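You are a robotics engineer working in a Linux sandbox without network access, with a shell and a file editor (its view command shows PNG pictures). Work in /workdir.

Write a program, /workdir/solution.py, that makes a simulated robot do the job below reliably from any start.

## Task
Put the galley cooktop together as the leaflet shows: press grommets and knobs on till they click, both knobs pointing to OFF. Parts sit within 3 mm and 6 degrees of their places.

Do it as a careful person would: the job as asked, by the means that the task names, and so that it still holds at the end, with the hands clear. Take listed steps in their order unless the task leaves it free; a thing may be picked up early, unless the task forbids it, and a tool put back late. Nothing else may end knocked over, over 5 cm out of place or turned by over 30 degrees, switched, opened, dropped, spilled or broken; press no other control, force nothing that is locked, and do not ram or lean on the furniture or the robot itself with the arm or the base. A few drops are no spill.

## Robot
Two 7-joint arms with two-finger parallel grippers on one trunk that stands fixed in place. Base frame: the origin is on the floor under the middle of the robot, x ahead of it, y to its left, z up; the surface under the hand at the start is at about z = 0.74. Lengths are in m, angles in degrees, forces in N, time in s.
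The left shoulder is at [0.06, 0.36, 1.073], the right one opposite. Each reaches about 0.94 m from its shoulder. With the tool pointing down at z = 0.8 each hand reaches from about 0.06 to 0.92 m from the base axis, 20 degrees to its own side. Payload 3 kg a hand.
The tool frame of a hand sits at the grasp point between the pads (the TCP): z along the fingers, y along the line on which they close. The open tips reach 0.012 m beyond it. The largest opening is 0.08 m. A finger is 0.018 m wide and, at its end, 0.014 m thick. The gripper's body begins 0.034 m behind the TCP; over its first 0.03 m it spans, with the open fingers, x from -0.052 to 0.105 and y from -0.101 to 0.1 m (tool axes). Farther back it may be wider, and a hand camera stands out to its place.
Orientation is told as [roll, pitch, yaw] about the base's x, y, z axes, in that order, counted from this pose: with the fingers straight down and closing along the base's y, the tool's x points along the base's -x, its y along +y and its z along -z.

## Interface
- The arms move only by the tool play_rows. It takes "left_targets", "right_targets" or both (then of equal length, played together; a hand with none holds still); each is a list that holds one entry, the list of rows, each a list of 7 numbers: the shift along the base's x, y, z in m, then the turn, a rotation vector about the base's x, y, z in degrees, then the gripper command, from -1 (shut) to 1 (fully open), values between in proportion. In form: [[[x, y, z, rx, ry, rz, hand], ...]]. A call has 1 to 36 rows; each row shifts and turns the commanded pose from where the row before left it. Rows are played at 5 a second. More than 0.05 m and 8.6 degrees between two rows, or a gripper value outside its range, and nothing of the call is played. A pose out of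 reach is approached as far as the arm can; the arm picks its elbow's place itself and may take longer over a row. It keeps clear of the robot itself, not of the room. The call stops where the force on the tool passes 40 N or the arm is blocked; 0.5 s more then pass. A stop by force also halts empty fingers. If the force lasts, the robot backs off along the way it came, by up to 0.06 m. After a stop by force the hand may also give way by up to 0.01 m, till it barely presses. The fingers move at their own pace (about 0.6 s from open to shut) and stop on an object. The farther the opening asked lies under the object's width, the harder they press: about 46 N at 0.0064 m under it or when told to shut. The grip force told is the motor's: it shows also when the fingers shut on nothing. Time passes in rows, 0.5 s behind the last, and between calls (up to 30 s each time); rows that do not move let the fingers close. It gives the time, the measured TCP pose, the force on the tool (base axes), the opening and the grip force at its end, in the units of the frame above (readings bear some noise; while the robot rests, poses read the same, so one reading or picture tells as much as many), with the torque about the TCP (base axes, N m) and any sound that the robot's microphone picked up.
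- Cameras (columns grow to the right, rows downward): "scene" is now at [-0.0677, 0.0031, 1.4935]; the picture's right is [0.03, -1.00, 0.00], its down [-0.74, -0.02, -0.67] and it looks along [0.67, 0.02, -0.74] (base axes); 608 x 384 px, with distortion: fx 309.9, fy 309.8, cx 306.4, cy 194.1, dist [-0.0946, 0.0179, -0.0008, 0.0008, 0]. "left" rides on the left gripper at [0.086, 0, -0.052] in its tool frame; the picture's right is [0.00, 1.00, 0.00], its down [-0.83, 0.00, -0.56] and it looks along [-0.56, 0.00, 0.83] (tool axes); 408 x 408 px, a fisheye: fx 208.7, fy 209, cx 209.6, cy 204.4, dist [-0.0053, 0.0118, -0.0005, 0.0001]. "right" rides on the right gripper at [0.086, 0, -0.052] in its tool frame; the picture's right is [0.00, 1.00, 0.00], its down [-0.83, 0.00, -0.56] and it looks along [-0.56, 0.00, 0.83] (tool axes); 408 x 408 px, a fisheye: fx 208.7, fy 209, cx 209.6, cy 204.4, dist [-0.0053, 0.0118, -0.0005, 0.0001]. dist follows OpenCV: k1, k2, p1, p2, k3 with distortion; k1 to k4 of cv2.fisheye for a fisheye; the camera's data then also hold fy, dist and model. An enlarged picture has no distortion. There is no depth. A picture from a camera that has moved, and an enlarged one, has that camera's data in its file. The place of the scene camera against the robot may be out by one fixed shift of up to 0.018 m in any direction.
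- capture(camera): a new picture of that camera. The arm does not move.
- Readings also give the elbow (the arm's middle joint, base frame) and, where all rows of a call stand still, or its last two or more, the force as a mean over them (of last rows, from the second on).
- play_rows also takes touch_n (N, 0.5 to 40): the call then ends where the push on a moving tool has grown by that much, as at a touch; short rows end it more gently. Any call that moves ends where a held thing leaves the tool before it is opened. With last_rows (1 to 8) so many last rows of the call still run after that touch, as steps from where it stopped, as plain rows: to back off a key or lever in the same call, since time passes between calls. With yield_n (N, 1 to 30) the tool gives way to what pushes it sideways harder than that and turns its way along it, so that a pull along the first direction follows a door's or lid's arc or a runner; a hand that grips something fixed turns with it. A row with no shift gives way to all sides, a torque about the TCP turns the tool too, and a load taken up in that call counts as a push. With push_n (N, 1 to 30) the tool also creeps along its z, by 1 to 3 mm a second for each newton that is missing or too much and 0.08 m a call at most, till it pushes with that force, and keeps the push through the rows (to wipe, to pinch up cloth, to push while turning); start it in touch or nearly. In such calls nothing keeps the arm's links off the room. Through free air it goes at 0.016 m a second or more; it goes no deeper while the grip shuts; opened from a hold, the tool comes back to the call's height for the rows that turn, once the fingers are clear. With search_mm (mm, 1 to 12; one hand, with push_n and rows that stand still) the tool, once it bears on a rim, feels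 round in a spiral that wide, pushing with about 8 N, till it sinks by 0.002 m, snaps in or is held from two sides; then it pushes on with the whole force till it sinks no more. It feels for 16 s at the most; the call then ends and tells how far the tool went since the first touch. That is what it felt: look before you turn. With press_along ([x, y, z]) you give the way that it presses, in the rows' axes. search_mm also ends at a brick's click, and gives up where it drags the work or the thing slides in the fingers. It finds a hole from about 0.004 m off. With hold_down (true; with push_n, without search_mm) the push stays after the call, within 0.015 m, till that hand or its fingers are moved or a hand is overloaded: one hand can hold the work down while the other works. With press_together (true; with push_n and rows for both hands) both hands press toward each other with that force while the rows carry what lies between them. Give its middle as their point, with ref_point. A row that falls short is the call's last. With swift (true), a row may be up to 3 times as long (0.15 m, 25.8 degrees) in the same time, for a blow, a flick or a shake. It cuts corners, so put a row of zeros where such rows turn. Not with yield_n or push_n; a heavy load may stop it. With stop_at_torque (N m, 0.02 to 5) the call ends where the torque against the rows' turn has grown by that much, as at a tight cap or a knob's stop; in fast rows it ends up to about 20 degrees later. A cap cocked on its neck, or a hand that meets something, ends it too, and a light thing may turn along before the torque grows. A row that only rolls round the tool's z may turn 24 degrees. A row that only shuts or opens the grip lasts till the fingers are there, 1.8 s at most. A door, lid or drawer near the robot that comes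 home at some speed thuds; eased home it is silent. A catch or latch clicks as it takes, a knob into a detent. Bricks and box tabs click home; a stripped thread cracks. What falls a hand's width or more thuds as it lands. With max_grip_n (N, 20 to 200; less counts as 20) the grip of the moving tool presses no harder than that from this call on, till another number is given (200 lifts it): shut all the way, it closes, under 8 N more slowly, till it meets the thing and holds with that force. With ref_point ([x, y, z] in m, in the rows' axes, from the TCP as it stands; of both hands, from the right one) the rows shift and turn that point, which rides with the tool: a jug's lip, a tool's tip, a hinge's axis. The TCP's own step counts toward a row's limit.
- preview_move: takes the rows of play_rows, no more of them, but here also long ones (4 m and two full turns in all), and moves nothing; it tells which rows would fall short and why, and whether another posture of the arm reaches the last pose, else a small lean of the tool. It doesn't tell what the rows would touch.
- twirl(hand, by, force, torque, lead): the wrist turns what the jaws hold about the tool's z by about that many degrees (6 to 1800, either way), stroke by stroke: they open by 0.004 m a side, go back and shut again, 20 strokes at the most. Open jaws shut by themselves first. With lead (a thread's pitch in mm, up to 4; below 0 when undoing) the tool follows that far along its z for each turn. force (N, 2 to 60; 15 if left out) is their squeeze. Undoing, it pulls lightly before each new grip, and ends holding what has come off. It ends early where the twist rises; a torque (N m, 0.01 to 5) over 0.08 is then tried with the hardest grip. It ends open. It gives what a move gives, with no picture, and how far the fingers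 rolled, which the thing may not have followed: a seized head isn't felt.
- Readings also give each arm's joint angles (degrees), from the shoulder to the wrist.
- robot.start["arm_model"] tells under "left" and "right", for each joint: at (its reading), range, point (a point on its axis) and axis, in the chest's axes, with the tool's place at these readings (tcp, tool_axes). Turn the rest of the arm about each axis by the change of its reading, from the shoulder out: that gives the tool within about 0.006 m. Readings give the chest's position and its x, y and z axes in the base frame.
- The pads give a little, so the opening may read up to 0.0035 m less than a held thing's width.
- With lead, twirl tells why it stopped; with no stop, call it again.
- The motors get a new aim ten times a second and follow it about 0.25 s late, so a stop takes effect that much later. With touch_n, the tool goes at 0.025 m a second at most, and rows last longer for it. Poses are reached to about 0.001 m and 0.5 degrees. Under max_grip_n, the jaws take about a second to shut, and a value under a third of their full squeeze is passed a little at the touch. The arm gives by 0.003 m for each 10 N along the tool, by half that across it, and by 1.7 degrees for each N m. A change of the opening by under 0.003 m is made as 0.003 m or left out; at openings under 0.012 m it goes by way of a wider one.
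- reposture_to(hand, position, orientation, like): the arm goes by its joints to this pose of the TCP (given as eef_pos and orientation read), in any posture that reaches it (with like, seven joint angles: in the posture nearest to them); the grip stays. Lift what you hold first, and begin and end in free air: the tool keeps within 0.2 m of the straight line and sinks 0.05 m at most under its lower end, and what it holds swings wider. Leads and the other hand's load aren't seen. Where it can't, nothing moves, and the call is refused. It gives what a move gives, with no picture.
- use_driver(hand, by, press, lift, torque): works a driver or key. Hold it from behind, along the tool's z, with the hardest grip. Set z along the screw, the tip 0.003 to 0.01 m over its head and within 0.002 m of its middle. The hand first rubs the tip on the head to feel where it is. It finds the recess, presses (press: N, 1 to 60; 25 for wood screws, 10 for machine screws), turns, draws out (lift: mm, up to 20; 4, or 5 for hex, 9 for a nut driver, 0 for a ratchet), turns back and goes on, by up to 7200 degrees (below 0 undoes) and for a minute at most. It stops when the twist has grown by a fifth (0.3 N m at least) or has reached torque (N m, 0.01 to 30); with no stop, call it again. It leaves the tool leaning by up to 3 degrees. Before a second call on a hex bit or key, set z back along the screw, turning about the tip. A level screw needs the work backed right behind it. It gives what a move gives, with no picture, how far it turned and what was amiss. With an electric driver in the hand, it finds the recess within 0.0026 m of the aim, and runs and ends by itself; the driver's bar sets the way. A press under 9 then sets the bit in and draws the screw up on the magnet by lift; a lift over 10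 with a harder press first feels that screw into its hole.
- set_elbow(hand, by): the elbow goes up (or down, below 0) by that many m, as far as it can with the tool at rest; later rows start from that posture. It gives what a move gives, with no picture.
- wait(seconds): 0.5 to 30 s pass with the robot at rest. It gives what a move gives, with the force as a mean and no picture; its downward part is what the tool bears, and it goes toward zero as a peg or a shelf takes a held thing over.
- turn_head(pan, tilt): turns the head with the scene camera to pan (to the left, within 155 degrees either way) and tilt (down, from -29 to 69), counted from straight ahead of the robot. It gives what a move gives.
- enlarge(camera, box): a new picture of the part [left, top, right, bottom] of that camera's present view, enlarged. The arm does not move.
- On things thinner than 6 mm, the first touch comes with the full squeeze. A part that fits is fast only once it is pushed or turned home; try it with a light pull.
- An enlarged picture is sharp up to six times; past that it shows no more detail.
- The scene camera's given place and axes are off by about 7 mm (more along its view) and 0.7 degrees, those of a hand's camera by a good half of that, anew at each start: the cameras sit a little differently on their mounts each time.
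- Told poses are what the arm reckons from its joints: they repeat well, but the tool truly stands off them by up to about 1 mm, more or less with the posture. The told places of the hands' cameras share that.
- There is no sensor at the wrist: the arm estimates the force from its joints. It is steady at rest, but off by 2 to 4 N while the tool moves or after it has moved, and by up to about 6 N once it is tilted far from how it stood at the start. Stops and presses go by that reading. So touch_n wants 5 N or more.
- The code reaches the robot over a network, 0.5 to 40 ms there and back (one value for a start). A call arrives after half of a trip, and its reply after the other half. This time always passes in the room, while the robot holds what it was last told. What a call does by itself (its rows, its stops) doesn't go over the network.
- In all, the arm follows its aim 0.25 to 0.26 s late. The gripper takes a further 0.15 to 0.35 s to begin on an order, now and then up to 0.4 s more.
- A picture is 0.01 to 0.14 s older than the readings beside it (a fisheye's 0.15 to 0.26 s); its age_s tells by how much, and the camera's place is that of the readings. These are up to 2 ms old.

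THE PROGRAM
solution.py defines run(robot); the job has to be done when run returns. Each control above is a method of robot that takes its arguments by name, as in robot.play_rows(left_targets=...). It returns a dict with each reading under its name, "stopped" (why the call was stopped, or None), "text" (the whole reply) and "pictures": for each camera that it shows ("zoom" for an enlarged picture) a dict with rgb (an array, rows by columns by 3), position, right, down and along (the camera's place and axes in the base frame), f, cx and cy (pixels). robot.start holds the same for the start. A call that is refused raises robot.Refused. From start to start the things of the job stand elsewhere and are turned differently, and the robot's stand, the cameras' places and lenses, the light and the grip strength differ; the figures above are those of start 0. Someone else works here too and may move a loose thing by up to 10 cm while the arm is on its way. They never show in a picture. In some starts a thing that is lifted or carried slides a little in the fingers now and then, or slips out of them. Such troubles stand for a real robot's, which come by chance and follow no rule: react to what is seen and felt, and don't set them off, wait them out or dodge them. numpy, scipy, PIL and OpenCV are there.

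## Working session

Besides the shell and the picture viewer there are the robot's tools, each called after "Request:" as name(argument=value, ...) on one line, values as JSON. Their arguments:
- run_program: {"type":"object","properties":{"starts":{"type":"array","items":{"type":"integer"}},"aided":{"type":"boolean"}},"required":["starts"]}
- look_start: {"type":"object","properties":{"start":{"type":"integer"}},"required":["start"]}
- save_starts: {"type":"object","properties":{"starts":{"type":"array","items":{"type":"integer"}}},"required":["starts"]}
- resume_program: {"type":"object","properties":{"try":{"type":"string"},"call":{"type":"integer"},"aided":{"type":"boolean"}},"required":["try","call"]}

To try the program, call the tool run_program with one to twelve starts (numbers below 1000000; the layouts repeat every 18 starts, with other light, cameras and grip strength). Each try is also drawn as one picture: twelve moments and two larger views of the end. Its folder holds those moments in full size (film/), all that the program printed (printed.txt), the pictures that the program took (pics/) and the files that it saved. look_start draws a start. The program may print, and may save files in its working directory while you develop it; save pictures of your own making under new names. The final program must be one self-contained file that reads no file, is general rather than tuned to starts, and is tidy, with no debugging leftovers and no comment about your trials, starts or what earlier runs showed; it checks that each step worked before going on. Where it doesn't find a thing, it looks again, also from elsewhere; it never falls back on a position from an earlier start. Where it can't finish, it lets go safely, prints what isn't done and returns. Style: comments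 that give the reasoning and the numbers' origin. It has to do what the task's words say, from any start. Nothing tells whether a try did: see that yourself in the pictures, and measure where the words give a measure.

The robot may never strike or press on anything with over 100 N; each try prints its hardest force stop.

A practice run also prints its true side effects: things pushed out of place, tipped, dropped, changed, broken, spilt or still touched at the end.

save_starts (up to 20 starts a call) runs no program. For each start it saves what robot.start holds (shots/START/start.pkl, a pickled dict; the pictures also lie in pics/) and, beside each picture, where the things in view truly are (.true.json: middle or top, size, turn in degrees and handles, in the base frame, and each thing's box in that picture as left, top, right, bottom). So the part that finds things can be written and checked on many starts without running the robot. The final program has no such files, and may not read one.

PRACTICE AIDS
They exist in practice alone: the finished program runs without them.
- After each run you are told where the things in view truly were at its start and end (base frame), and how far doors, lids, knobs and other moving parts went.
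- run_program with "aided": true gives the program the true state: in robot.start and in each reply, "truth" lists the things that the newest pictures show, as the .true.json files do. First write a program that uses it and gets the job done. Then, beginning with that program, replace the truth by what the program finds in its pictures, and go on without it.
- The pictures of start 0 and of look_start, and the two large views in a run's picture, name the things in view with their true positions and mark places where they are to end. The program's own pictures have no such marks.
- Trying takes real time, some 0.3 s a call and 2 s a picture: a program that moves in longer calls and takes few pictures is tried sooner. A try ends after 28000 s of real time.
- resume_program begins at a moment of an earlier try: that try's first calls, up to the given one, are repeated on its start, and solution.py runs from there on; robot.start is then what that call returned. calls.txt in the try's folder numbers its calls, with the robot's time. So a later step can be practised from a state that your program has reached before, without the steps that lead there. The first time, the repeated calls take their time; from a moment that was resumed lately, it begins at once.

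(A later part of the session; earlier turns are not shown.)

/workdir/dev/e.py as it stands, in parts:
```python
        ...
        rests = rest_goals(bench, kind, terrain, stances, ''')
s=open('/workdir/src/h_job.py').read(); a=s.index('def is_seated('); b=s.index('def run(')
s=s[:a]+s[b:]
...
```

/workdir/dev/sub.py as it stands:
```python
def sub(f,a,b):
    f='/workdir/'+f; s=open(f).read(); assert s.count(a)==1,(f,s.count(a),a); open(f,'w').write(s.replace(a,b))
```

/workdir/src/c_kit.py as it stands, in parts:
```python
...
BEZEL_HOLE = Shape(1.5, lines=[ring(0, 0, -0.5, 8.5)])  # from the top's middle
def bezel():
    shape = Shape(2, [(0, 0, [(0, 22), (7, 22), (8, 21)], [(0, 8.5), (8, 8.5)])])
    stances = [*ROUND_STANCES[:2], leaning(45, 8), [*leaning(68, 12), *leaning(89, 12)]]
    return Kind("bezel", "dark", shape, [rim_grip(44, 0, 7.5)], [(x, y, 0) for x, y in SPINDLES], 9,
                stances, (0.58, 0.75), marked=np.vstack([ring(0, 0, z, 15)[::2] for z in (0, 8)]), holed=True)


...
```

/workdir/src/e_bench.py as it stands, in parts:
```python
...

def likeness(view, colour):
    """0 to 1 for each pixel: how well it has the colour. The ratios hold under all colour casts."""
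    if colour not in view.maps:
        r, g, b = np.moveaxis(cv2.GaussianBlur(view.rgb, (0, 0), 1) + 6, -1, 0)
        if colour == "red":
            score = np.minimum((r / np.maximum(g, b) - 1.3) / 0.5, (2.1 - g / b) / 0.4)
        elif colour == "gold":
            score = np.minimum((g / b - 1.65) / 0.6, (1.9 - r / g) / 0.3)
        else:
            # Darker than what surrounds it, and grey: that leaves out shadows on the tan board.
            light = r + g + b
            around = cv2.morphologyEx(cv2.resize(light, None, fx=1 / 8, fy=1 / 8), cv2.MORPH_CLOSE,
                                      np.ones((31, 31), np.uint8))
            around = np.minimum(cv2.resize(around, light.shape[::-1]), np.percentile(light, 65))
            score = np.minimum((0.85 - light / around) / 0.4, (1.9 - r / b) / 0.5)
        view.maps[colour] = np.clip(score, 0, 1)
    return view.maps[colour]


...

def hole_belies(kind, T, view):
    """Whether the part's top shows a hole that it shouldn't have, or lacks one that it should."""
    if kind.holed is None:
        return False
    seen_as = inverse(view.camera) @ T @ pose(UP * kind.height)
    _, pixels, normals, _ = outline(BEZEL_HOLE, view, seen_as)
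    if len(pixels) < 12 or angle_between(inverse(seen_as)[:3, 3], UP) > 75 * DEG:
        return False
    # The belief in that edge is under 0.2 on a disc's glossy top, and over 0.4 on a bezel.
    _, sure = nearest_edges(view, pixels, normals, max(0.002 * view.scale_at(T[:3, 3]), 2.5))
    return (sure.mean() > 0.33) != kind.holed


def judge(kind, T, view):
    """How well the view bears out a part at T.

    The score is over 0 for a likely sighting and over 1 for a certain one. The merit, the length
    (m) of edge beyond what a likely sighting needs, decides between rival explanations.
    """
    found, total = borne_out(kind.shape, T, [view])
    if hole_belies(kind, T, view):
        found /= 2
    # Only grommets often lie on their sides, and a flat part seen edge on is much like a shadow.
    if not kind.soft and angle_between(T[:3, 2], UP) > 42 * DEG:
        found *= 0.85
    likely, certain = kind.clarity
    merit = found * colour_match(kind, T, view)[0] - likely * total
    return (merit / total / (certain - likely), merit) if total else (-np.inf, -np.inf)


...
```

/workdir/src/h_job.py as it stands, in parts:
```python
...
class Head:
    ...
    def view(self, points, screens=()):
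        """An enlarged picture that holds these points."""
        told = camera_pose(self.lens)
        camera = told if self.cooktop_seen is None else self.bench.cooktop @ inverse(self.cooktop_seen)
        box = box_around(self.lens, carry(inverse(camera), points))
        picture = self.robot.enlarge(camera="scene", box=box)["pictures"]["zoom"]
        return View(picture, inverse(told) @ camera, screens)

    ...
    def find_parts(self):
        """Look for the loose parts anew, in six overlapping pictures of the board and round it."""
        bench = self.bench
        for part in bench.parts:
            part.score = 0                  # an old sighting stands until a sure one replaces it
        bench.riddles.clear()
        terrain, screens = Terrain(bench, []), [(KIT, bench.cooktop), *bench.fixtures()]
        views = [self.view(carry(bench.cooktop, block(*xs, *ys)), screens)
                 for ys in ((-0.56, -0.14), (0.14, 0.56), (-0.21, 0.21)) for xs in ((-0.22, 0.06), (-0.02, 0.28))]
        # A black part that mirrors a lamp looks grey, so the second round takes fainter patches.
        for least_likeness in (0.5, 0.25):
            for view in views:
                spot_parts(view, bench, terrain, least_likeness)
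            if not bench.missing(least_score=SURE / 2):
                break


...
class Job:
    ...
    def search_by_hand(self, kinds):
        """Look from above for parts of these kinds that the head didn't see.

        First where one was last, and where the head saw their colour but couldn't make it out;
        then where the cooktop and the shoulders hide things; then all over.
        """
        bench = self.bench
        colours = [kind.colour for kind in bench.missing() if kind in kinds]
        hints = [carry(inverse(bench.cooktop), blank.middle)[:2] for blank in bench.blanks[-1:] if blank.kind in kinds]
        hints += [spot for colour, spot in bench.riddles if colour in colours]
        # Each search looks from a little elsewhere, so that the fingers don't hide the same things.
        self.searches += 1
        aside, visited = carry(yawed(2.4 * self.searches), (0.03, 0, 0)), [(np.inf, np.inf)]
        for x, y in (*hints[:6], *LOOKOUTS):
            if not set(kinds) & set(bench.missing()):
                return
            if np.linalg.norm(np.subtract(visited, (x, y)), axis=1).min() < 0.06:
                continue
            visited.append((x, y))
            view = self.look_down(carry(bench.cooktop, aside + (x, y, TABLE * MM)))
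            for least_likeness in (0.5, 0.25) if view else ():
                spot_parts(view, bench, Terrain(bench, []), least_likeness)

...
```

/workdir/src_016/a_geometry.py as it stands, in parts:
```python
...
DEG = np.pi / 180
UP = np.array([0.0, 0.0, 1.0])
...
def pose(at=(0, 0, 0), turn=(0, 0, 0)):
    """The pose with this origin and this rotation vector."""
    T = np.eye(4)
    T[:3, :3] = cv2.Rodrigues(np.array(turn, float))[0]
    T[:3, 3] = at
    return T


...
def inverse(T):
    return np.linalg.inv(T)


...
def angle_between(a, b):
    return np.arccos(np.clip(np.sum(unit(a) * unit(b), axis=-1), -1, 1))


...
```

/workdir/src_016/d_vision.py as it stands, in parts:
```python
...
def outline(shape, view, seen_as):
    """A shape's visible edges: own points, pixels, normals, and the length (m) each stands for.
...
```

View /workdir/dev/sv_37.png

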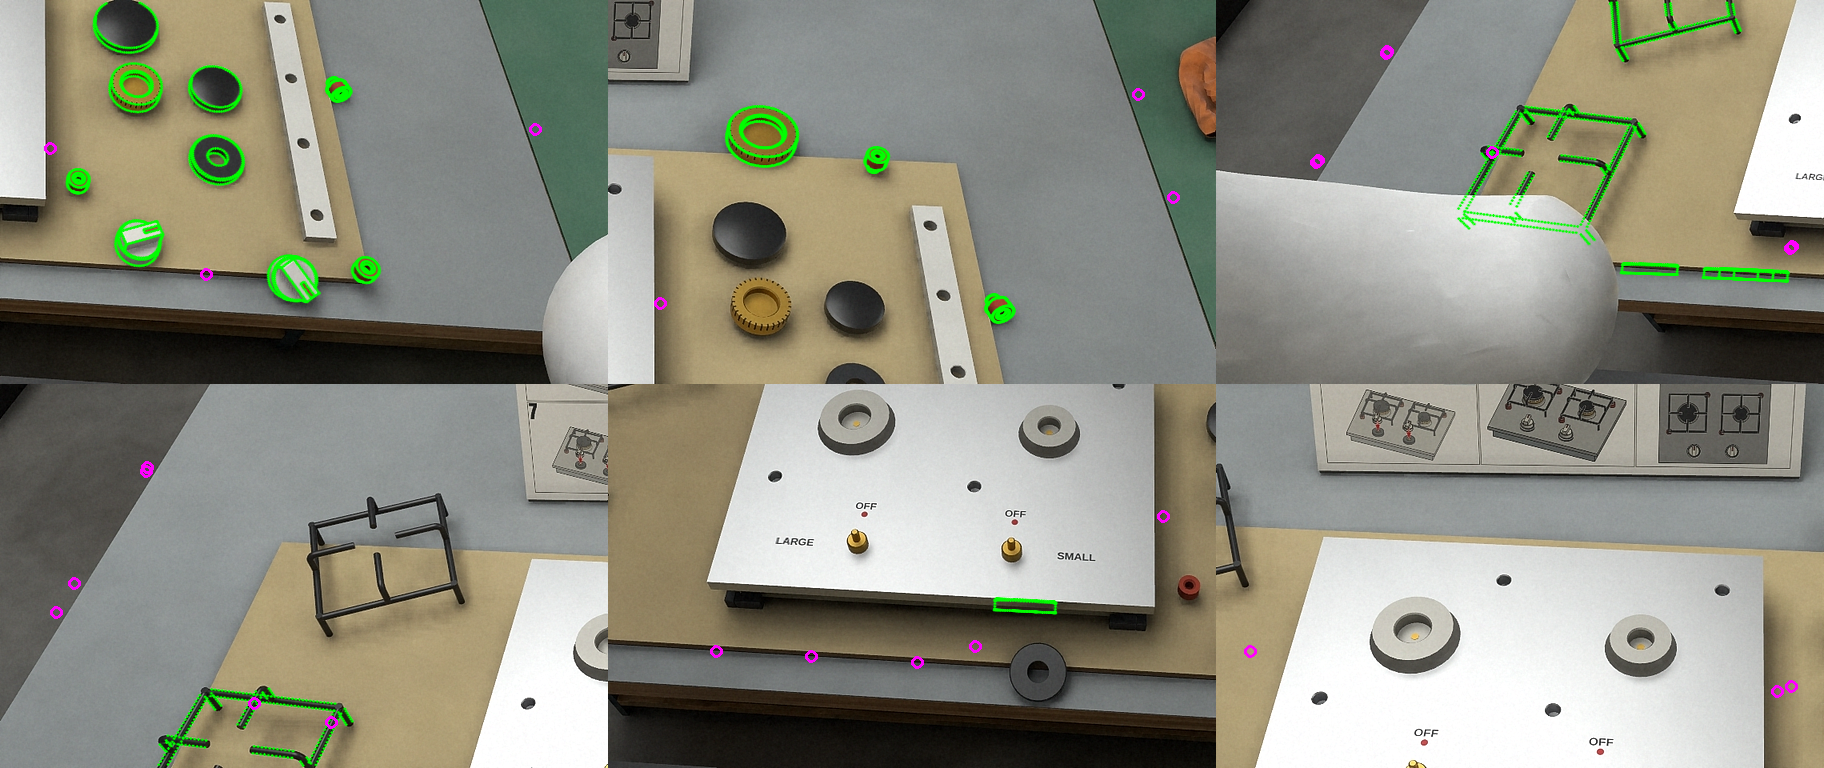

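```bash
cd /workdir/dev; export OMP_NUM_THREADS=1; python - <<'EOF'
from sub import sub
f='src/e_bench.py'
sub(f,'''def hole_belies(kind, T, view):
    """Whether the part's top shows a hole that it shouldn't have, or lacks one that it should."""
    if kind.holed is None:
        return False
    seen_as = inverse(view.camera) @ T @ pose(UP * kind.height)
    _, pixels, normals, _ = outline(BEZEL_HOLE, view, seen_as)
    if len(pixels) < 12 or angle_between(inverse(seen_as)[:3, 3], UP) > 75 * DEG:
        return False
''','''def is_doubtful(kind, T, view):
    """Whether a disc or bezel at T may well be something else, however well its outline fits."""
    if kind.holed is None:
        return False
    seen_as = inverse(view.camera) @ T @ pose(UP * kind.height)
    slant = angle_between(inverse(seen_as)[:3, 3], UP) / DEG
    if abs(slant - 90) < 12:
        return True                         # edge on, it looks like any strip of shadow
    _, pixels, normals, _ = outline(BEZEL_HOLE, view, seen_as)
    if len(pixels) < 12 or slant > 90:
        return False
''')
sub(f,'''    # The belief in that edge is under 0.2 on a disc's glossy top, and over 0.4 on a bezel.''','''    # The belief in a hole's edge is under 0.2 on a disc's glossy top, and over 0.4 on a bezel.''')
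sub(f,'''    if hole_belies(kind, T, view):
        found /= 2
    # Only grommets often lie on their sides, and a flat part seen edge on is much like a shadow.
    if not kind.soft and angle_between(T[:3, 2], UP) > 42 * DEG:
        found *= 0.85
''','''    if is_doubtful(kind, T, view):
        found /= 2
''')
sub(f,'''def likeness(view, colour):''','''# The likeness from which a pixel counts toward a patch, round by round. A strict one parts black
# from the shadow beside it; a lax one takes in black that mirrors a lamp.
LIKENESS_LEVELS = (0.5, 0.85, 0.25)


def likeness(view, colour):''')
f='src/h_job.py'
sub(f,'''        # A black part that mirrors a lamp looks grey, so the second round takes fainter patches.
        for least_likeness in (0.5, 0.25):''','''        for least_likeness in LIKENESS_LEVELS:''')
sub(f,'for least_likeness in (0.5, 0.25) if view else ():','for least_likeness in LIKENESS_LEVELS if view else ():')
EOF
time python survey2.py '016_start3*' '014_start3[67]' 016_start48 016_start53 012_start32
```

```text
016_start36 84s tried 44 missing ['large burner crown', 'large burner disc']
016_start37 89s tried 48 missing ['bezel']
014_start36 85s tried 43 missing ['large burner crown', 'large burner disc']
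014_start37 93s tried 50 missing ['bezel']
016_start48 49s tried 24 missing []
016_start53 50s tried 23 missing ['large burner crown']
012_start32 79s tried 46 missing []
     drop large burner disc / large burner disc at [ 182. -345.  -43.] err [-14.    2.7   5.4] tilt 24/26 merit 3 score 0.06
     KEPT large burner disc / pan support at [149. 375. -29.] err [ 16.1  57.1 -11.1] tilt 18/4 merit 7 score 0.26
     drop large burner disc / large burner disc at [ 182. -345.  -43.] err [-14.1   2.9   5.4] tilt 24/26 merit 5 score 0.10
grommet 45 [0.06, 0.09, 0.54, 1.07, 1.18]
knob 14 [0.62, 0.84, 1.02, 1.2, 1.27]
small burner crown 11 [0.33, 0.36, 0.5, 1.06, 1.16]
small burner disc 7 [0.82, 1.04, 1.26, 1.42, 1.42]
bezel 12 [0.67, 1.04, 1.17, 1.32, 1.34]
pan support 16 [0.05, 0.42, 1.34, 1.65, 1.68]
large burner disc 4 [0.36, 0.55, 1.1, 1.39, 1.48]
large burner crown 7 [0.52, 0.53, 0.55, 0.89, 1.22]
real	5m8.841s
user	9m2.754s
sys	0m0.786s
```

```bash
cd /workdir && ls && wc -l src/*.py && cat build.py
```

```text
build.py
dev
pics
runs
shots
solution.py
src
src_014
src_016
start0
   91 src/a_geometry.py
  120 src/b_shapes.py
  170 src/c_kit.py
  198 src/d_vision.py
  350 src/e_bench.py
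  254 src/f_arm.py
  212 src/g_plan.py
  533 src/h_job.py
 1928 total
"""build.py final | dev [steps=N] [resume=RUN:CALL]"""
import glob, sys, pickle
def source(): return ''.join(open(f).read() for f in sorted(glob.glob('/workdir/src/*.py')))
if __name__ == '__main__':
    s = source()
    if sys.argv[1] == 'dev':
        mode = {}
        for a in sys.argv[2:]:
            k, v = a.split('=')
            if k == 'resume':
                run, call = v.split(':'); mode['call'] = int(call)
                mode['state'] = pickle.load(open(f'/workdir/runs/{run}/states.pkl', 'rb'))[int(call)]
            else: mode[k] = int(v)
        s += open('/workdir/dev/tail.py').read().replace('@MODE@', repr(mode))
    compile(s, 'solution.py', 'exec'); open('/workdir/solution.py', 'w').write(s); print(len(s.split('\n')), 'lines')
```

```bash
cd /workdir && cat src/f_arm.py src/h_job.py
```

```text
# ---------------------------------------------------------------------------
# The hands and arms
# ---------------------------------------------------------------------------

class Trouble(Exception):
    """A step didn't work out; the job may still be saved by another attempt."""


def paired(boxes, opening):
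    """One finger's boxes (mm, y from its pad's face) for both fingers at this opening (m)."""
    boxes = np.array(boxes, float) + [0, opening / MM / 2, 0]
    return [*boxes, *np.sort(boxes * [1, -1, 1], axis=1)]


# The hand in the tool's frame, in mm: from the robot's description, and as one camera sees the other.
FINGERTIP = [((-9, 0, -6), (9, 14.5, 12))]
FINGER_ROOT = [((-10.5, 6, -20), (10.5, 21, -6)), ((-10.5, 0, -34), (10.5, 27, -20))]
PALM = ((-22, -101, -100), (22, 101, -34))
BULK = Shape(15, lathes=[(0, 0, [(-210, 46), (-146, 46), (-145, 85), (-110, 85)], None)],
             boxes=[PALM, ((-53, -18, -82), (-28, 18, -45)),
                    ((80, -18, -64), (99, 18, -43)), ((72, -18, -86), (115, 18, -62))]).skin
CAMERA_IN_TOOL = np.array([0.086, 0, -0.052])
# The edges of a pad's black block that show in its hand's camera.
PAD_EDGES = [[(8.15, 3, 10.3), (8.15, 12, 10.3)], [(8.7, 9.55, 8), (8.7, 9.55, -4)],
             [(-8.9, 2.5, -5.4), (-8.9, 8, -5.4)], [(-8, -0.2, -5.5), (-3, -0.2, -5.5)]]


def fingers(opening):
    """Points on the fingers at this opening (m)."""
    return np.vstack([Shape(step, boxes=paired(boxes, opening)).skin
                      for step, boxes in ((5, FINGERTIP), (11, FINGER_ROOT))])


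def hand_screen(opening):
    """What of the hand blocks its camera's view, a millimetre larger so that its edges are left out."""
    boxes = np.array([PALM, *paired(FINGERTIP + FINGER_ROOT, opening)]) + [[-1], [1]]
    return Shape(40, boxes=boxes)


def pad_edges(opening):
    lines = np.array(PAD_EDGES) + [0, opening / MM / 2, 0]
    return Shape(0.7, lines=[*lines, *(lines * [1, -1, 1])])


def box_around(lens, seen):
    """The box, in a camera's raw picture, round points given in that camera's frame."""
    sideways = np.linalg.norm(seen[:, :2], axis=1, keepdims=True) + 1e-9
    if "fish" in lens["model"]:
        # Farther out the palm fills the picture, and an enlargement would be stretched thin.
        radius = np.minimum(np.arctan2(sideways, seen[:, 2:]), 42 * DEG)
    else:
        radius = np.minimum(sideways / np.maximum(seen[:, 2:], 1e-3), 1.5)
        radius = radius * (1 + lens["dist"][0] * radius ** 2 + lens["dist"][1] * radius ** 4)
    pixels = [lens["cx"], lens["cy"]] + lens["f"] * radius * seen[:, :2] / sideways
    size = np.array(lens["rgb"].shape[1::-1])
    low = np.clip(pixels.min(0), 0, size - 30)
    return [float(v) for v in (*low, *np.clip(pixels.max(0), low + 30, size))]


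class Arm:
    """One arm. Every move is reckoned from the measured pose, so errors don't add up."""

    ROW_SHIFT, ROW_TURN = 0.045, 8.2 * DEG  # a little under what one row may do
    AT_EASE = [-18, -17, -30, 130, -9, 65, -43]     # the joint angles when parked with the elbow on top

    def __init__(self, robot, side):
        self.robot, self.side = robot, side
        self.sign = 1 if side == "left" else -1
        self.shoulder = np.array([0.06, 0.36 * self.sign, 1.073])
        # Out to its side it is clear of the work, of the other arm and of the head's view.
        self.parking = pose((0.36, 0.72 * self.sign, 1.1)) @ TOOL_DOWN
        self.read(robot.start)
        self.opening = min(self.width, 0.08)
        self.lens = robot.start["pictures"][side]
        self.camera_in_tool = inverse(self.tool) @ camera_pose(self.lens)
        self.mount = None                   # known once the camera is calibrated
        # The part in the hand, its pose in the tool's frame, and the grip by which it is held.
        self.load = self.hold = self.grip = None
        self.snaps = 0
        self.shunned = []                   # poses that this arm has failed to reach

    def read(self, reply):
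        self.tool = pose(reply[f"{self.side}_eef_pos"]) @ TOOL_DOWN
        turn = Rotation.from_euler("xyz", reply[f"{self.side}_orientation"], degrees=True)
        self.tool[:3, :3] = turn.as_matrix() @ self.tool[:3, :3]
        self.joints = np.array(reply[f"{self.side}_joint angles"])
        self.width = reply[f"{self.side}_gripper_width"]
        self.squeeze = reply[f"{self.side}_grasp_force"]
        self.force = np.linalg.norm(reply[f"{self.side}_contact_force"])

    # -- moving

    def rows(self, poses, start):
        grip = self.opening / 0.04 - 1
        return [[*map(float, B[:3, 3] - A[:3, 3]), *map(float, turn_between(A, B) / DEG), float(grip)]
                for A, B in zip([start, *poses], poses)]

    def play(self, poses, **options):
        """Play one row to each pose. Returns why the robot stopped, if it did."""
        rows = self.rows(poses, self.tool)
        for first in range(0, len(rows), 36):
            reply = self.robot.play_rows(**{f"{self.side}_targets": [rows[first:first + 36]]}, **options)
            self.read(reply)
            self.snaps += any(sound in str(reply.get("heard", "")) for sound in ("snap", "click"))
            stop = reply["stopped"] or next((key for key in reply if "out of reach" in key), None)
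            if stop:
                return stop
        return None

    def line(self, start, goal, step=ROW_SHIFT):
        """Poses on the straight way to the goal, a row apart."""
        shift, turn = goal[:3, 3] - start[:3, 3], turn_between(start, goal)
        count = int(max(np.linalg.norm(shift) / step, np.linalg.norm(turn) / self.ROW_TURN)) + 1
        return [nudged(start, shift * k / count, turn * k / count) for k in range(1, count + 1)]

    def go(self, goal, step=0.02):
        """Straight to the goal; the last row is for the arm to settle."""
        return self.play([*self.line(self.tool, goal, step), goal])

    def feel(self, goal, force=7):
        """Slowly toward the goal, until the tool touches something. Returns the distance left."""
        self.play(self.line(self.tool, goal, 0.004), touch_n=force)
        return np.linalg.norm(goal[:3, 3] - self.tool[:3, 3])

    def stay(self, rows, **options):
        return self.play([self.tool] * rows, **options)

    def open_to(self, opening):
        self.opening = np.clip(opening, 0, 0.08)
        self.stay(2)

    def is_at(self, goal, distance, degrees):
        return np.linalg.norm(goal[:3, 3] - self.tool[:3, 3]) < distance \
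            and np.linalg.norm(turn_between(self.tool, goal)) < degrees * DEG

    def grips(self, grip):
        """Whether something of the grip's width is between the pads. Empty, the squeeze reads 0.1 N."""
        return abs(self.width - grip.width) < 0.004 and self.squeeze > 0.7

    def is_parked(self):
        return np.linalg.norm(self.tool[:3, 3] - self.parking[:3, 3]) < 0.05

    def unwind(self):
        """Go by the joints to the parking pose, in the posture that posture() reckons with."""
        try:
            self.read(self.robot.reposture_to(hand=self.side, position=self.parking[:3, 3].tolist(),
                                              orientation=[0, 0, 0], like=self.AT_EASE))
        except self.robot.Refused as refusal:
            print(f"The {self.side} arm keeps its posture: {refusal}")

    def would_reach(self, poses):
        """Ask the robot whether it could pass through these poses."""
        poses = poses[::-(len(poses) // 36 + 1)][::-1]
        reply = self.robot.preview_move(**{f"{self.side}_targets": [self.rows(poses, self.tool)]})
        return not any("fall short" in key for key in reply)

    # -- what the arm can reach

    def posture(self, tools):
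        """Wrist, elbow and the last three joints' angles for these poses, the elbow kept on top.

        The lengths are those of the robot's arm model: 0.327 and 0.393 m from the shoulder to
        the elbow and on to the wrist, whose axis lies 12 degrees steeper than that last line;
        from there 0.088 m across and 0.207 m along the tool to the TCP.
        """
        x, z = tools[:, :3, 0], tools[:, :3, 2]
        flange = tools[:, :3, 3] - 0.207 * z - self.shoulder
        across = unit(flange * [1, 1, 0])
        for _ in range(4):
            wrist = flange - 0.088 * across
            out = unit(wrist * [1, 1, 0])
            reach = np.linalg.norm(wrist, axis=1)
            cosine = (0.327 ** 2 + reach ** 2 - 0.393 ** 2) / (2 * 0.327 * reach)
            rise = (np.arcsin(wrist[:, 2] / reach) + np.arccos(np.clip(cosine, -1, 1)))[:, None]
            elbow = 0.327 * (np.cos(rise) * out + np.sin(rise) * UP)
            slope = np.arctan2(wrist[:, 2] - elbow[:, 2], np.sum((wrist - elbow) * out, axis=1)) - 12 * DEG
            forearm = np.cos(slope)[:, None] * out + np.sin(slope)[:, None] * UP
            level = np.cross(UP, out)
            hinge = unit(np.cross(forearm, z))
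            hinge *= np.where(np.sum(hinge * level, axis=1) < 0, -1, 1)[:, None]
            across = np.cross(z, hinge)
        twist = angle_between(hinge, level)
        bend = np.arctan2(np.sum(forearm * across, axis=1), np.sum(forearm * z, axis=1))
        roll = self.sign * np.arctan2(np.sum(np.cross(x, across) * -z, axis=1), -np.sum(x * across, axis=1))
        return wrist + self.shoulder, elbow + self.shoulder, twist, bend, wrapped(roll + 45 * DEG) - 45 * DEG

    def strain(self, tools):
        """A cost for each pose that grows toward the arm's limits, and is endless beyond them."""
        wrist, _, twist, bend, roll = self.posture(tools)
        reach = np.linalg.norm(wrist - self.shoulder, axis=1)
        tilt = angle_between(-tools[:, :3, 2], UP)
        # The wrist must stay 0.15 m ahead to clear the chest, and 0.27 m to clear the other shoulder.
        room = wrist[:, 0] - np.interp(-self.sign * wrist[:, 1], (0, 0.2), (0.15, 0.27))
        # Each term is 0 while all is easy and 1 at the limit. The wrist gets 0.21 to 0.715 m from
        # the shoulder; joint 6 bends down to -33 degrees, joint 7 turns 164 either way from -45.
        terms = np.maximum([(reach - 0.62) / 0.085, (0.32 - reach) / 0.095, (0.04 - room) / 0.04,
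                            (twist / DEG - 40) / 55, (15 - bend / DEG) / 43,
                            (abs(roll / DEG + 45) - 115) / 40, (tilt / DEG - 35) / 30], 0)
        cost = 3 * np.sum(terms ** 2, axis=0) + (tilt / (30 * DEG)) ** 2 + 0.15 * abs(roll + 20 * DEG)
        cost[terms.max(0) > 1] = np.inf
        for T in self.shunned:
            near = np.linalg.norm(tools[:, :3, 3] - T[:3, 3], axis=1) < 0.06
            cost[near & (np.sum(tools[:, :3, :3] * T[:3, :3], axis=(1, 2)) > 1 + 2 * np.cos(20 * DEG))] = np.inf
        return cost

    def swing(self, start, goal, count):
        """Poses from start to goal on an arc round the shoulder, joint 7 turning the way that is open."""
        ends, rolls = [], self.posture(np.array([start, goal]))[-1]
        # Near joint 7's ends the model may take one end for the other; the reading can't.
        if start is self.tool:
            rolls[0] = self.joints[6] * DEG
        if np.linalg.norm(turn_between(start, goal)) < 25 * DEG:
            rolls[1] = rolls[0] + wrapped(rolls[1] - rolls[0])
        for T, roll in zip((start, goal), rolls):
            x, y, z = T[:3, 3] - self.shoulder
            lean = lean_of(-T[:3, 2])
            level = pose(turn=-lean) @ T @ TOOL_DOWN
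            bearing = np.arctan2(y, x)
            expected = bearing + self.sign * roll
            yaw = expected + wrapped(np.arctan2(level[1, 0], level[0, 0]) - expected)
            ends.append([np.hypot(x, y), bearing, z, yaw, *lean])
        return np.array([pose(self.shoulder + (r * np.cos(bearing), r * np.sin(bearing), z), lean)
                         @ yawed(yaw) @ TOOL_DOWN for r, bearing, z, yaw, *lean in np.linspace(*ends, count)])

    def in_rows(self, way):
        """A finely stepped way, thinned out to poses that lie a row apart."""
        poses, last = [], way[0]
        for here, ahead in zip(way[1:], [*way[2:], None]):
            if ahead is None or len(self.line(last, ahead)) > 1:
                poses += self.line(last, here)
                last = here
        return poses

    # -- looking

    def view(self, point, radius, screens=()):
        """An enlarged picture of a ball round the point."""
        seen = carry(inverse(self.tool @ self.camera_in_tool), point)
        sides = unit(np.cross(seen, np.eye(3)[:2]))
        box = box_around(self.lens, seen + radius * np.vstack([sides, -sides]))
        return self.enlarge(box, screens)

    def wide_view(self, screens=()):
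        """The middle of the fisheye's picture, 30 degrees either way, down to the fingers."""
        reach = self.lens["f"] * 30 * DEG
        middle = np.array([self.lens["cx"], self.lens["cy"]])
        return self.enlarge([float(v) for v in (*(middle - reach), *(middle + reach))], screens)

    def enlarge(self, box, screens):
        picture = self.robot.enlarge(camera=self.side, box=box)["pictures"]["zoom"]
        mount = np.eye(4) if self.mount is None else self.mount
        return View(picture, mount, [(hand_screen(self.width), self.tool), *screens])


# ---------------------------------------------------------------------------
# Looking round
# ---------------------------------------------------------------------------

PLATE_HEIGHT = 0.74 - TABLE * MM


def block(x0, x1, y0, y1):
    """The corners of a block of the cooktop's frame, from the table up to the parts' tops."""
    return grid((x0, x1), (y0, y1), (TABLE * MM, 0.01))


class Head:
    """The scene camera. The cooktop is its yardstick, so its own faulty place doesn't matter."""

    def __init__(self, robot, bench):
        self.robot, self.bench = robot, bench
        self.lens = None
        self.cooktop_seen = None            # the cooktop's pose in this camera's frame

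    def view(self, points, screens=()):
        """An enlarged picture that holds these points."""
        told = camera_pose(self.lens)
        camera = told if self.cooktop_seen is None else self.bench.cooktop @ inverse(self.cooktop_seen)
        box = box_around(self.lens, carry(inverse(camera), points))
        picture = self.robot.enlarge(camera="scene", box=box)["pictures"]["zoom"]
        return View(picture, inverse(told) @ camera, screens)

    def find_cooktop(self):
        # First straight at the worktop between the shoulders, then round about.
        for pan, tilt in ((4, 53), (4, 42), (24, 50), (-16, 50)):
            self.robot.turn_head(pan=pan, tilt=tilt)
            self.lens = self.robot.capture(camera="scene")["pictures"]["scene"]
            raw = View(self.lens)
            T = pose(raw.point_at(raw.centre, PLATE_HEIGHT))
            T = search_widely(KIT, T, self.view(carry(T, block(-0.25, 0.45, -0.45, 0.45))), 0.25, 15)
            view = self.view(carry(T, block(-0.15, 0.15, -0.2, 0.2)))
            T = search_widely(KIT, T, view, 0.016, 2.5)
            T = fit_from_afar(KIT, T, view, 0.03, [20, 20, 20, 1, 1, 1], [4, 3, 3, 2, 2, 1.5, 1, 1])
< truncated lines 294-471 >
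...k by 0.05 m and swings wide, so it needs free air.
            if (not arm.is_parked() or abs(arm.joints - arm.AT_EASE).max() > 40) \
                    and arm.tool[2, 3] > PLATE_HEIGHT + 0.2:
                arm.unwind()

    def travel(self, arm, goal):
        self.park(but=arm)
        way = [*route(arm, goal, self.terrain(arm.load)), goal]
        if not arm.would_reach(way):
            arm.shunned.append(goal)
            raise Trouble(f"the {arm.side} arm can't get to its goal")
        stopped = arm.play(way)
        if arm.load is not None and not arm.grips(arm.grip):
            raise Trouble(f"the {arm.load.kind.name} slipped out of the {arm.side} hand")
        # In free air the force reads up to 10 N, and the board begins to slide at 20.
        if stopped or arm.force > 14 or not arm.is_at(goal, 0.004, 2.5):
            arm.shunned.append(goal)
            arm.go(raised(arm.tool, STANDOFF))
            raise Trouble(f"the {arm.side} arm was held up on its way")

    def draw_back(self, arm, width):
        """Open the fingers from this width and take them up and away."""
        arm.open_to(max(width, arm.width) + 2 * BERTH)
        arm.load = None
        arm.go(nudged(arm.tool, approach(arm.tool) * STANDOFF))

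    # -- finding

    def prepare(self):
        self.park()
        self.head.find_cooktop()
        self.head.find_leaflet()
        self.head.find_parts()
        # The hands look from opposite sides, so their errors in the cooktop's turn largely cancel.
        left, right = map(self.measure_cooktop, self.arms)
        between = nudged(left, (right - left)[:3, 3] / 2, turn_between(left, right) / 2)
        self.bench.shift(between @ inverse(self.bench.cooktop))
        self.search_by_hand(KINDS)

    def measure_cooktop(self, arm):
        """Calibrate the arm's camera as it looks across both burners; failing that, from the front."""
        arm.opening = 0.06
        for x, y, z, yaw in ((0, 0.08, 0.07, -90), (-0.03, 0.05, 0.09, -45), (-0.03, 0.08, 0.09, 0)):
            try:
                place = pose((x, arm.sign * y, z), (0, 0, arm.sign * yaw * DEG))
                self.travel(arm, self.bench.cooktop @ place @ TOOL_DOWN)
                return calibrate(arm, self.bench.cooktop)
            except Trouble as trouble:
                print(f"Trying from elsewhere: {trouble}.")
        raise Trouble(f"the {arm.side} camera can't be calibrated")

    def survey(self, kinds):
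        self.park()
        self.head.follow_cooktop()
        self.head.find_leaflet()
        self.head.find_parts()
        self.search_by_hand(kinds)

    def search_by_hand(self, kinds):
        """Look from above for parts of these kinds that the head didn't see.

        First where one was last, and where the head saw their colour but couldn't make it out;
        then where the cooktop and the shoulders hide things; then all over.
        """
        bench = self.bench
        colours = [kind.colour for kind in bench.missing() if kind in kinds]
        hints = [carry(inverse(bench.cooktop), blank.middle)[:2] for blank in bench.blanks[-1:] if blank.kind in kinds]
        hints += [spot for colour, spot in bench.riddles if colour in colours]
        # Each search looks from a little elsewhere, so that the fingers don't hide the same things.
        self.searches += 1
        aside, visited = carry(yawed(2.4 * self.searches), (0.03, 0, 0)), [(np.inf, np.inf)]
        for x, y in (*hints[:6], *LOOKOUTS):
            if not set(kinds) & set(bench.missing()):
                return
            if np.linalg.norm(np.subtract(visited, (x, y)), axis=1).min() < 0.06:
                continue
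            visited.append((x, y))
            view = self.look_down(carry(bench.cooktop, aside + (x, y, TABLE * MM)))
            for least_likeness in LIKENESS_LEVELS if view else ():
                spot_parts(view, bench, Terrain(bench, []), least_likeness)

    def look_down(self, point):
        """A hand camera's view of what is round the point, or None if no arm gets there."""
        for _ in range(3):
            choice = vantage(self.arms, point, 0.3, self.terrain())
            if choice is None:
                break
            try:
                self.travel(*choice)
                return choice[0].wide_view([(KIT, self.bench.cooktop), *self.bench.fixtures()])
            except Trouble as trouble:
                print(f"Trying from elsewhere: {trouble}.")
        return None

    # -- taking a part

    def plan(self, part, arms):
        """The best plan for the part whose poses the robot says it can reach, or None."""
        for _ in range(8):
            plan = plan_for(part, arms, self.bench, self.terrain(part))
            if plan is None:
                return None
            arm, way = plan.arm, [plan.arm.tool]
            self.park(but=arm)
            for tool in (plan.grasp, plan.target @ plan.handle):
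                above = raised(tool, max(self.bench.cooktop[2, 3] + 0.05 - tool[2, 3], STANDOFF))
                way += [*arm.swing(way[-1], above, 9)[1:], tool, above]
                if not arm.would_reach(way[1:]):
                    arm.shunned.append(tool)
                    break
            else:
                return plan
        return None

    def line_up(self, part, plan):
        """Go to the part, look, and adjust. Returns the plan as it then stands."""
        kind = part.kind
        for _ in range(5):
            arm, grasp = plan.arm, plan.grasp
            arm.opening = plan.grip.width + 2 * BERTH
            self.travel(arm, nudged(grasp, approach(grasp) * STANDOFF))
            if not look_at(arm, part, self.bench):
                arm.shunned.append(grasp)
                self.bench.forget(part)
                raise Trouble(f"the {kind.name} isn't where it was seen")
            plan = self.plan(part, [arm]) or self.plan(part, self.arms)
            if plan is None:
                raise Trouble(f"there is no way to take the {kind.name}")
            if plan.arm is arm and arm.is_at(nudged(plan.grasp, approach(plan.grasp) * STANDOFF), 0.012, 18):
                return plan
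        raise Trouble(f"the {kind.name} looks different each time")

    def take(self, part, plan):
        arm, grip, kind = plan.arm, plan.grip, part.kind
        arm.opening = grip.width + 2 * BERTH
        arm.go(nudged(plan.grasp, approach(plan.grasp) * 0.02))
        if arm.feel(plan.grasp) > 0.003:
            arm.shunned.append(plan.grasp)
            self.draw_back(arm, 0)
            raise Trouble(f"the fingers met something on their way to the {kind.name}")
        # Rubber is squeezed by 2 mm (5 N), so that it stays round enough to go into its hole.
        arm.open_to(grip.width - 0.002 if kind.soft else 0)
        if not arm.grips(grip):
            self.draw_back(arm, grip.width)
            raise Trouble(f"the grip on the {kind.name} isn't right")
        # The pads have drawn it to the middle.
        missed = carry(inverse(arm.tool), plan.grasp[:3, 3]) * [1, 0, 1]
        arm.load, arm.grip, arm.hold = part, grip, pose(missed) @ inverse(plan.handle)

    # -- setting it down

    def rest(self, arm, target):
        """Set the part in the hand down on a free spot."""
        part, tool = arm.load, target @ inverse(arm.hold)
        self.travel(arm, raised(tool, HOVER))
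        arm.feel(raised(tool, -0.001))
        part.T = arm.tool @ arm.hold
        self.draw_back(arm, arm.grip.width)
        look_at(arm, part, self.bench)

    def aim(self, arm, goal, target):
        """Hover over the seat and measure both the part in the hand and the seat.

        Returns the part's pose in the seat, and the tool's pose that brings it there.
        """
        part, kind, bench = arm.load, arm.load.kind, self.bench
        height = HOVER + kind.entry
        for _ in range(4):
            self.travel(arm, raised(target, height) @ inverse(arm.hold))
            middle = carry(raised(target, height / 2), kind.shape.middle)
            close = arm.view(middle, kind.shape.radius + height / 2 + 0.004, bench.screens(part))
            if not look_at_load(arm, close):
                raise Trouble(f"the {kind.name} isn't to be seen in the hand")
            (target,), (cost,) = placings(arm, arm.grip, [inverse(arm.hold)], goal, self.terrain(part), drop=0.003)
            if not np.isfinite(cost):
                raise Trouble(f"the {kind.name} can't be fitted as it is held")
            if arm.is_at(raised(target, height) @ inverse(arm.hold), 0.005, 5):
                close.screens.append((kind.shape, arm.tool @ arm.hold))
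                drift = drift_at(target[:3, 3], [close, arm.wide_view(close.screens[1:])], bench)
                return target, drift @ target @ inverse(arm.hold)
        raise Trouble(f"the {kind.name} keeps shifting in the hand")

    def lower(self, arm, tool, entry):
        """Lower the load into its seat. False if it stays on the rim."""
        arm.go(raised(tool, entry + 0.003))
        arm.feel(raised(tool, -0.002))
        if arm.tool[2, 3] - tool[2, 3] > entry / 3:
            arm.stay(3, push_n=8, search_mm=4, press_along=[0, 0, -1])
        return arm.tool[2, 3] - tool[2, 3] < entry / 2

    def fit(self, arm, goal, target):
        """Bring the part in the hand to its seat, let go, and look how it sits."""
        part, kind, snaps = arm.load, arm.load.kind, arm.snaps
        for _ in range(3):
            target, tool = self.aim(arm, goal, target)
            if self.lower(arm, tool, kind.entry):
                break
            arm.go(raised(arm.tool, HOVER))
        else:
            arm.shunned.append(tool)
            raise Trouble(f"the {kind.name} doesn't go into its place")
        wanted = part.T = tool @ arm.hold
        self.draw_back(arm, arm.grip.width)
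        # A click is proof enough that it is home.
        clicked = kind.clicks and arm.snaps > snaps
        if not clicked and not look_at(arm, part, self.bench):
            self.bench.forget(part)
            raise Trouble(f"the {kind.name} isn't where it was set down")
        if not is_seated(kind, part.T, wanted):
            raise Trouble(f"the {kind.name} doesn't sit right")
        part.T, part.seat, part.fast = target, goal.seat, clicked or not kind.clicks

    def press(self, part):
        """Press a seated part home with the shut fingertips, till it clicks."""
        kind = part.kind
        # A leaning hand presses with the lower edge of its fingertips, 9 mm off their middle.
        tips = [pitched(lean) @ TOOL_DOWN @ pose((0.008 * np.sign(lean), 0, -TIPS))
                for lean in (0, -12, 12, -24, 24)]
        tools = products(part.T @ pose((0, 0, kind.height)) @ turns_about_z(24), tips)
        choice = cheapest(self.arms, tools, self.terrain(part), 0, 20 * angle_between(tools[:, :3, 2], -UP))
        if choice is None:
            raise Trouble(f"the {kind.name} can't be reached to press it")
        arm, tool = choice
        snaps, arm.opening = arm.snaps, 0
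        self.travel(arm, raised(tool, 0.016))
        arm.feel(raised(tool, -0.003))
        touched = arm.tool
        if abs(touched[2, 3] - tool[2, 3]) < 0.005 and arm.snaps == snaps:
            arm.stay(10, push_n=30, press_along=[0, 0, -1])
            if arm.snaps == snaps:
                # The arm gives 3 mm for each 10 N, so 6 mm more bring it from 30 N to its limit.
                arm.play(arm.line(arm.tool, raised(arm.tool, -0.006), 0.001))
        arm.go(raised(touched, STANDOFF))
        part.fast = arm.snaps > snaps
        if not part.fast:
            part.seat = None
            raise Trouble(f"the {kind.name} didn't click")

    def let_go(self):
        """Leave no part in a hand: rest it on a free spot, or else on what is under it."""
        for arm in self.arms:
            if arm.load is not None and arm.grips(arm.grip):
                target = rest_for_load(arm, self.bench, self.terrain(arm.load))
                try:
                    if target is not None:
                        self.rest(arm, target)
                except Trouble as trouble:
                    print(f"It can't be rested: {trouble}.")
            if arm.load is not None:
                if arm.grips(arm.grip):
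                    arm.feel(raised(arm.tool, -0.15))
                arm.load.T = arm.tool @ arm.hold
                self.bench.forget(arm.load)
                self.draw_back(arm, arm.grip.width)

    # -- the leaflet's steps

    def undone(self, kinds):
        """The names of these kinds' parts that aren't fast in their places, one for each."""
        return [kind.name for kind in kinds
                for _ in range(len(kind.seats) - sum(part.fast for part in self.bench.parts if part.kind is kind))]

    def advance(self, kinds):
        """Do the next thing that these kinds need."""
        parts = [part for part in self.bench.parts if part.kind in kinds and not part.fast]
        for part in parts:
            if part.seat is not None:
                return self.press(part)
        # Parts that must be turned the most suit the fewest seats, so they choose first.
        for part in sorted(parts, key=lambda part: part.T[2, 2]):
            plan = self.plan(part, self.arms)
            if plan is None:
                continue
            plan = self.line_up(part, plan)
            self.take(part, plan)
            if plan.goal.seat is None:
                return self.rest(plan.arm, plan.target)
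            return self.fit(plan.arm, plan.goal, plan.target)
        for arm in self.arms:
            arm.shunned.clear()
        raise Trouble("no part that is needed next can be taken" if parts else "a part is missing")

    def assemble(self):
        for kinds in STEPS:
            troubles = 0
            for arm in self.arms:
                arm.shunned.clear()
            # Up to four moves and a press for each part, and as many again to make good mishaps.
            for _ in range(10 * len(self.undone(kinds))):
                if not self.undone(kinds):
                    break
                try:
                    self.advance(kinds)
                except Trouble as trouble:
                    troubles += 1
                    if troubles > PATIENCE:
                        raise
                    print(f"Looking round again: {trouble}.")
                    self.let_go()
                    self.survey(kinds)
            if self.undone(kinds):
                raise Trouble("the parts don't get into their places")

    def work(self):
        try:
            self.prepare()
            self.assemble()
        except Trouble as trouble:
            print(f"Giving up: {trouble}.")
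            self.let_go()
        self.park()
        undone = self.undone(KINDS)
        print(f"Not fitted: {', '.join(undone)}." if undone else "The cooktop is put together.")


def run(robot):
    Job(robot).work()
```

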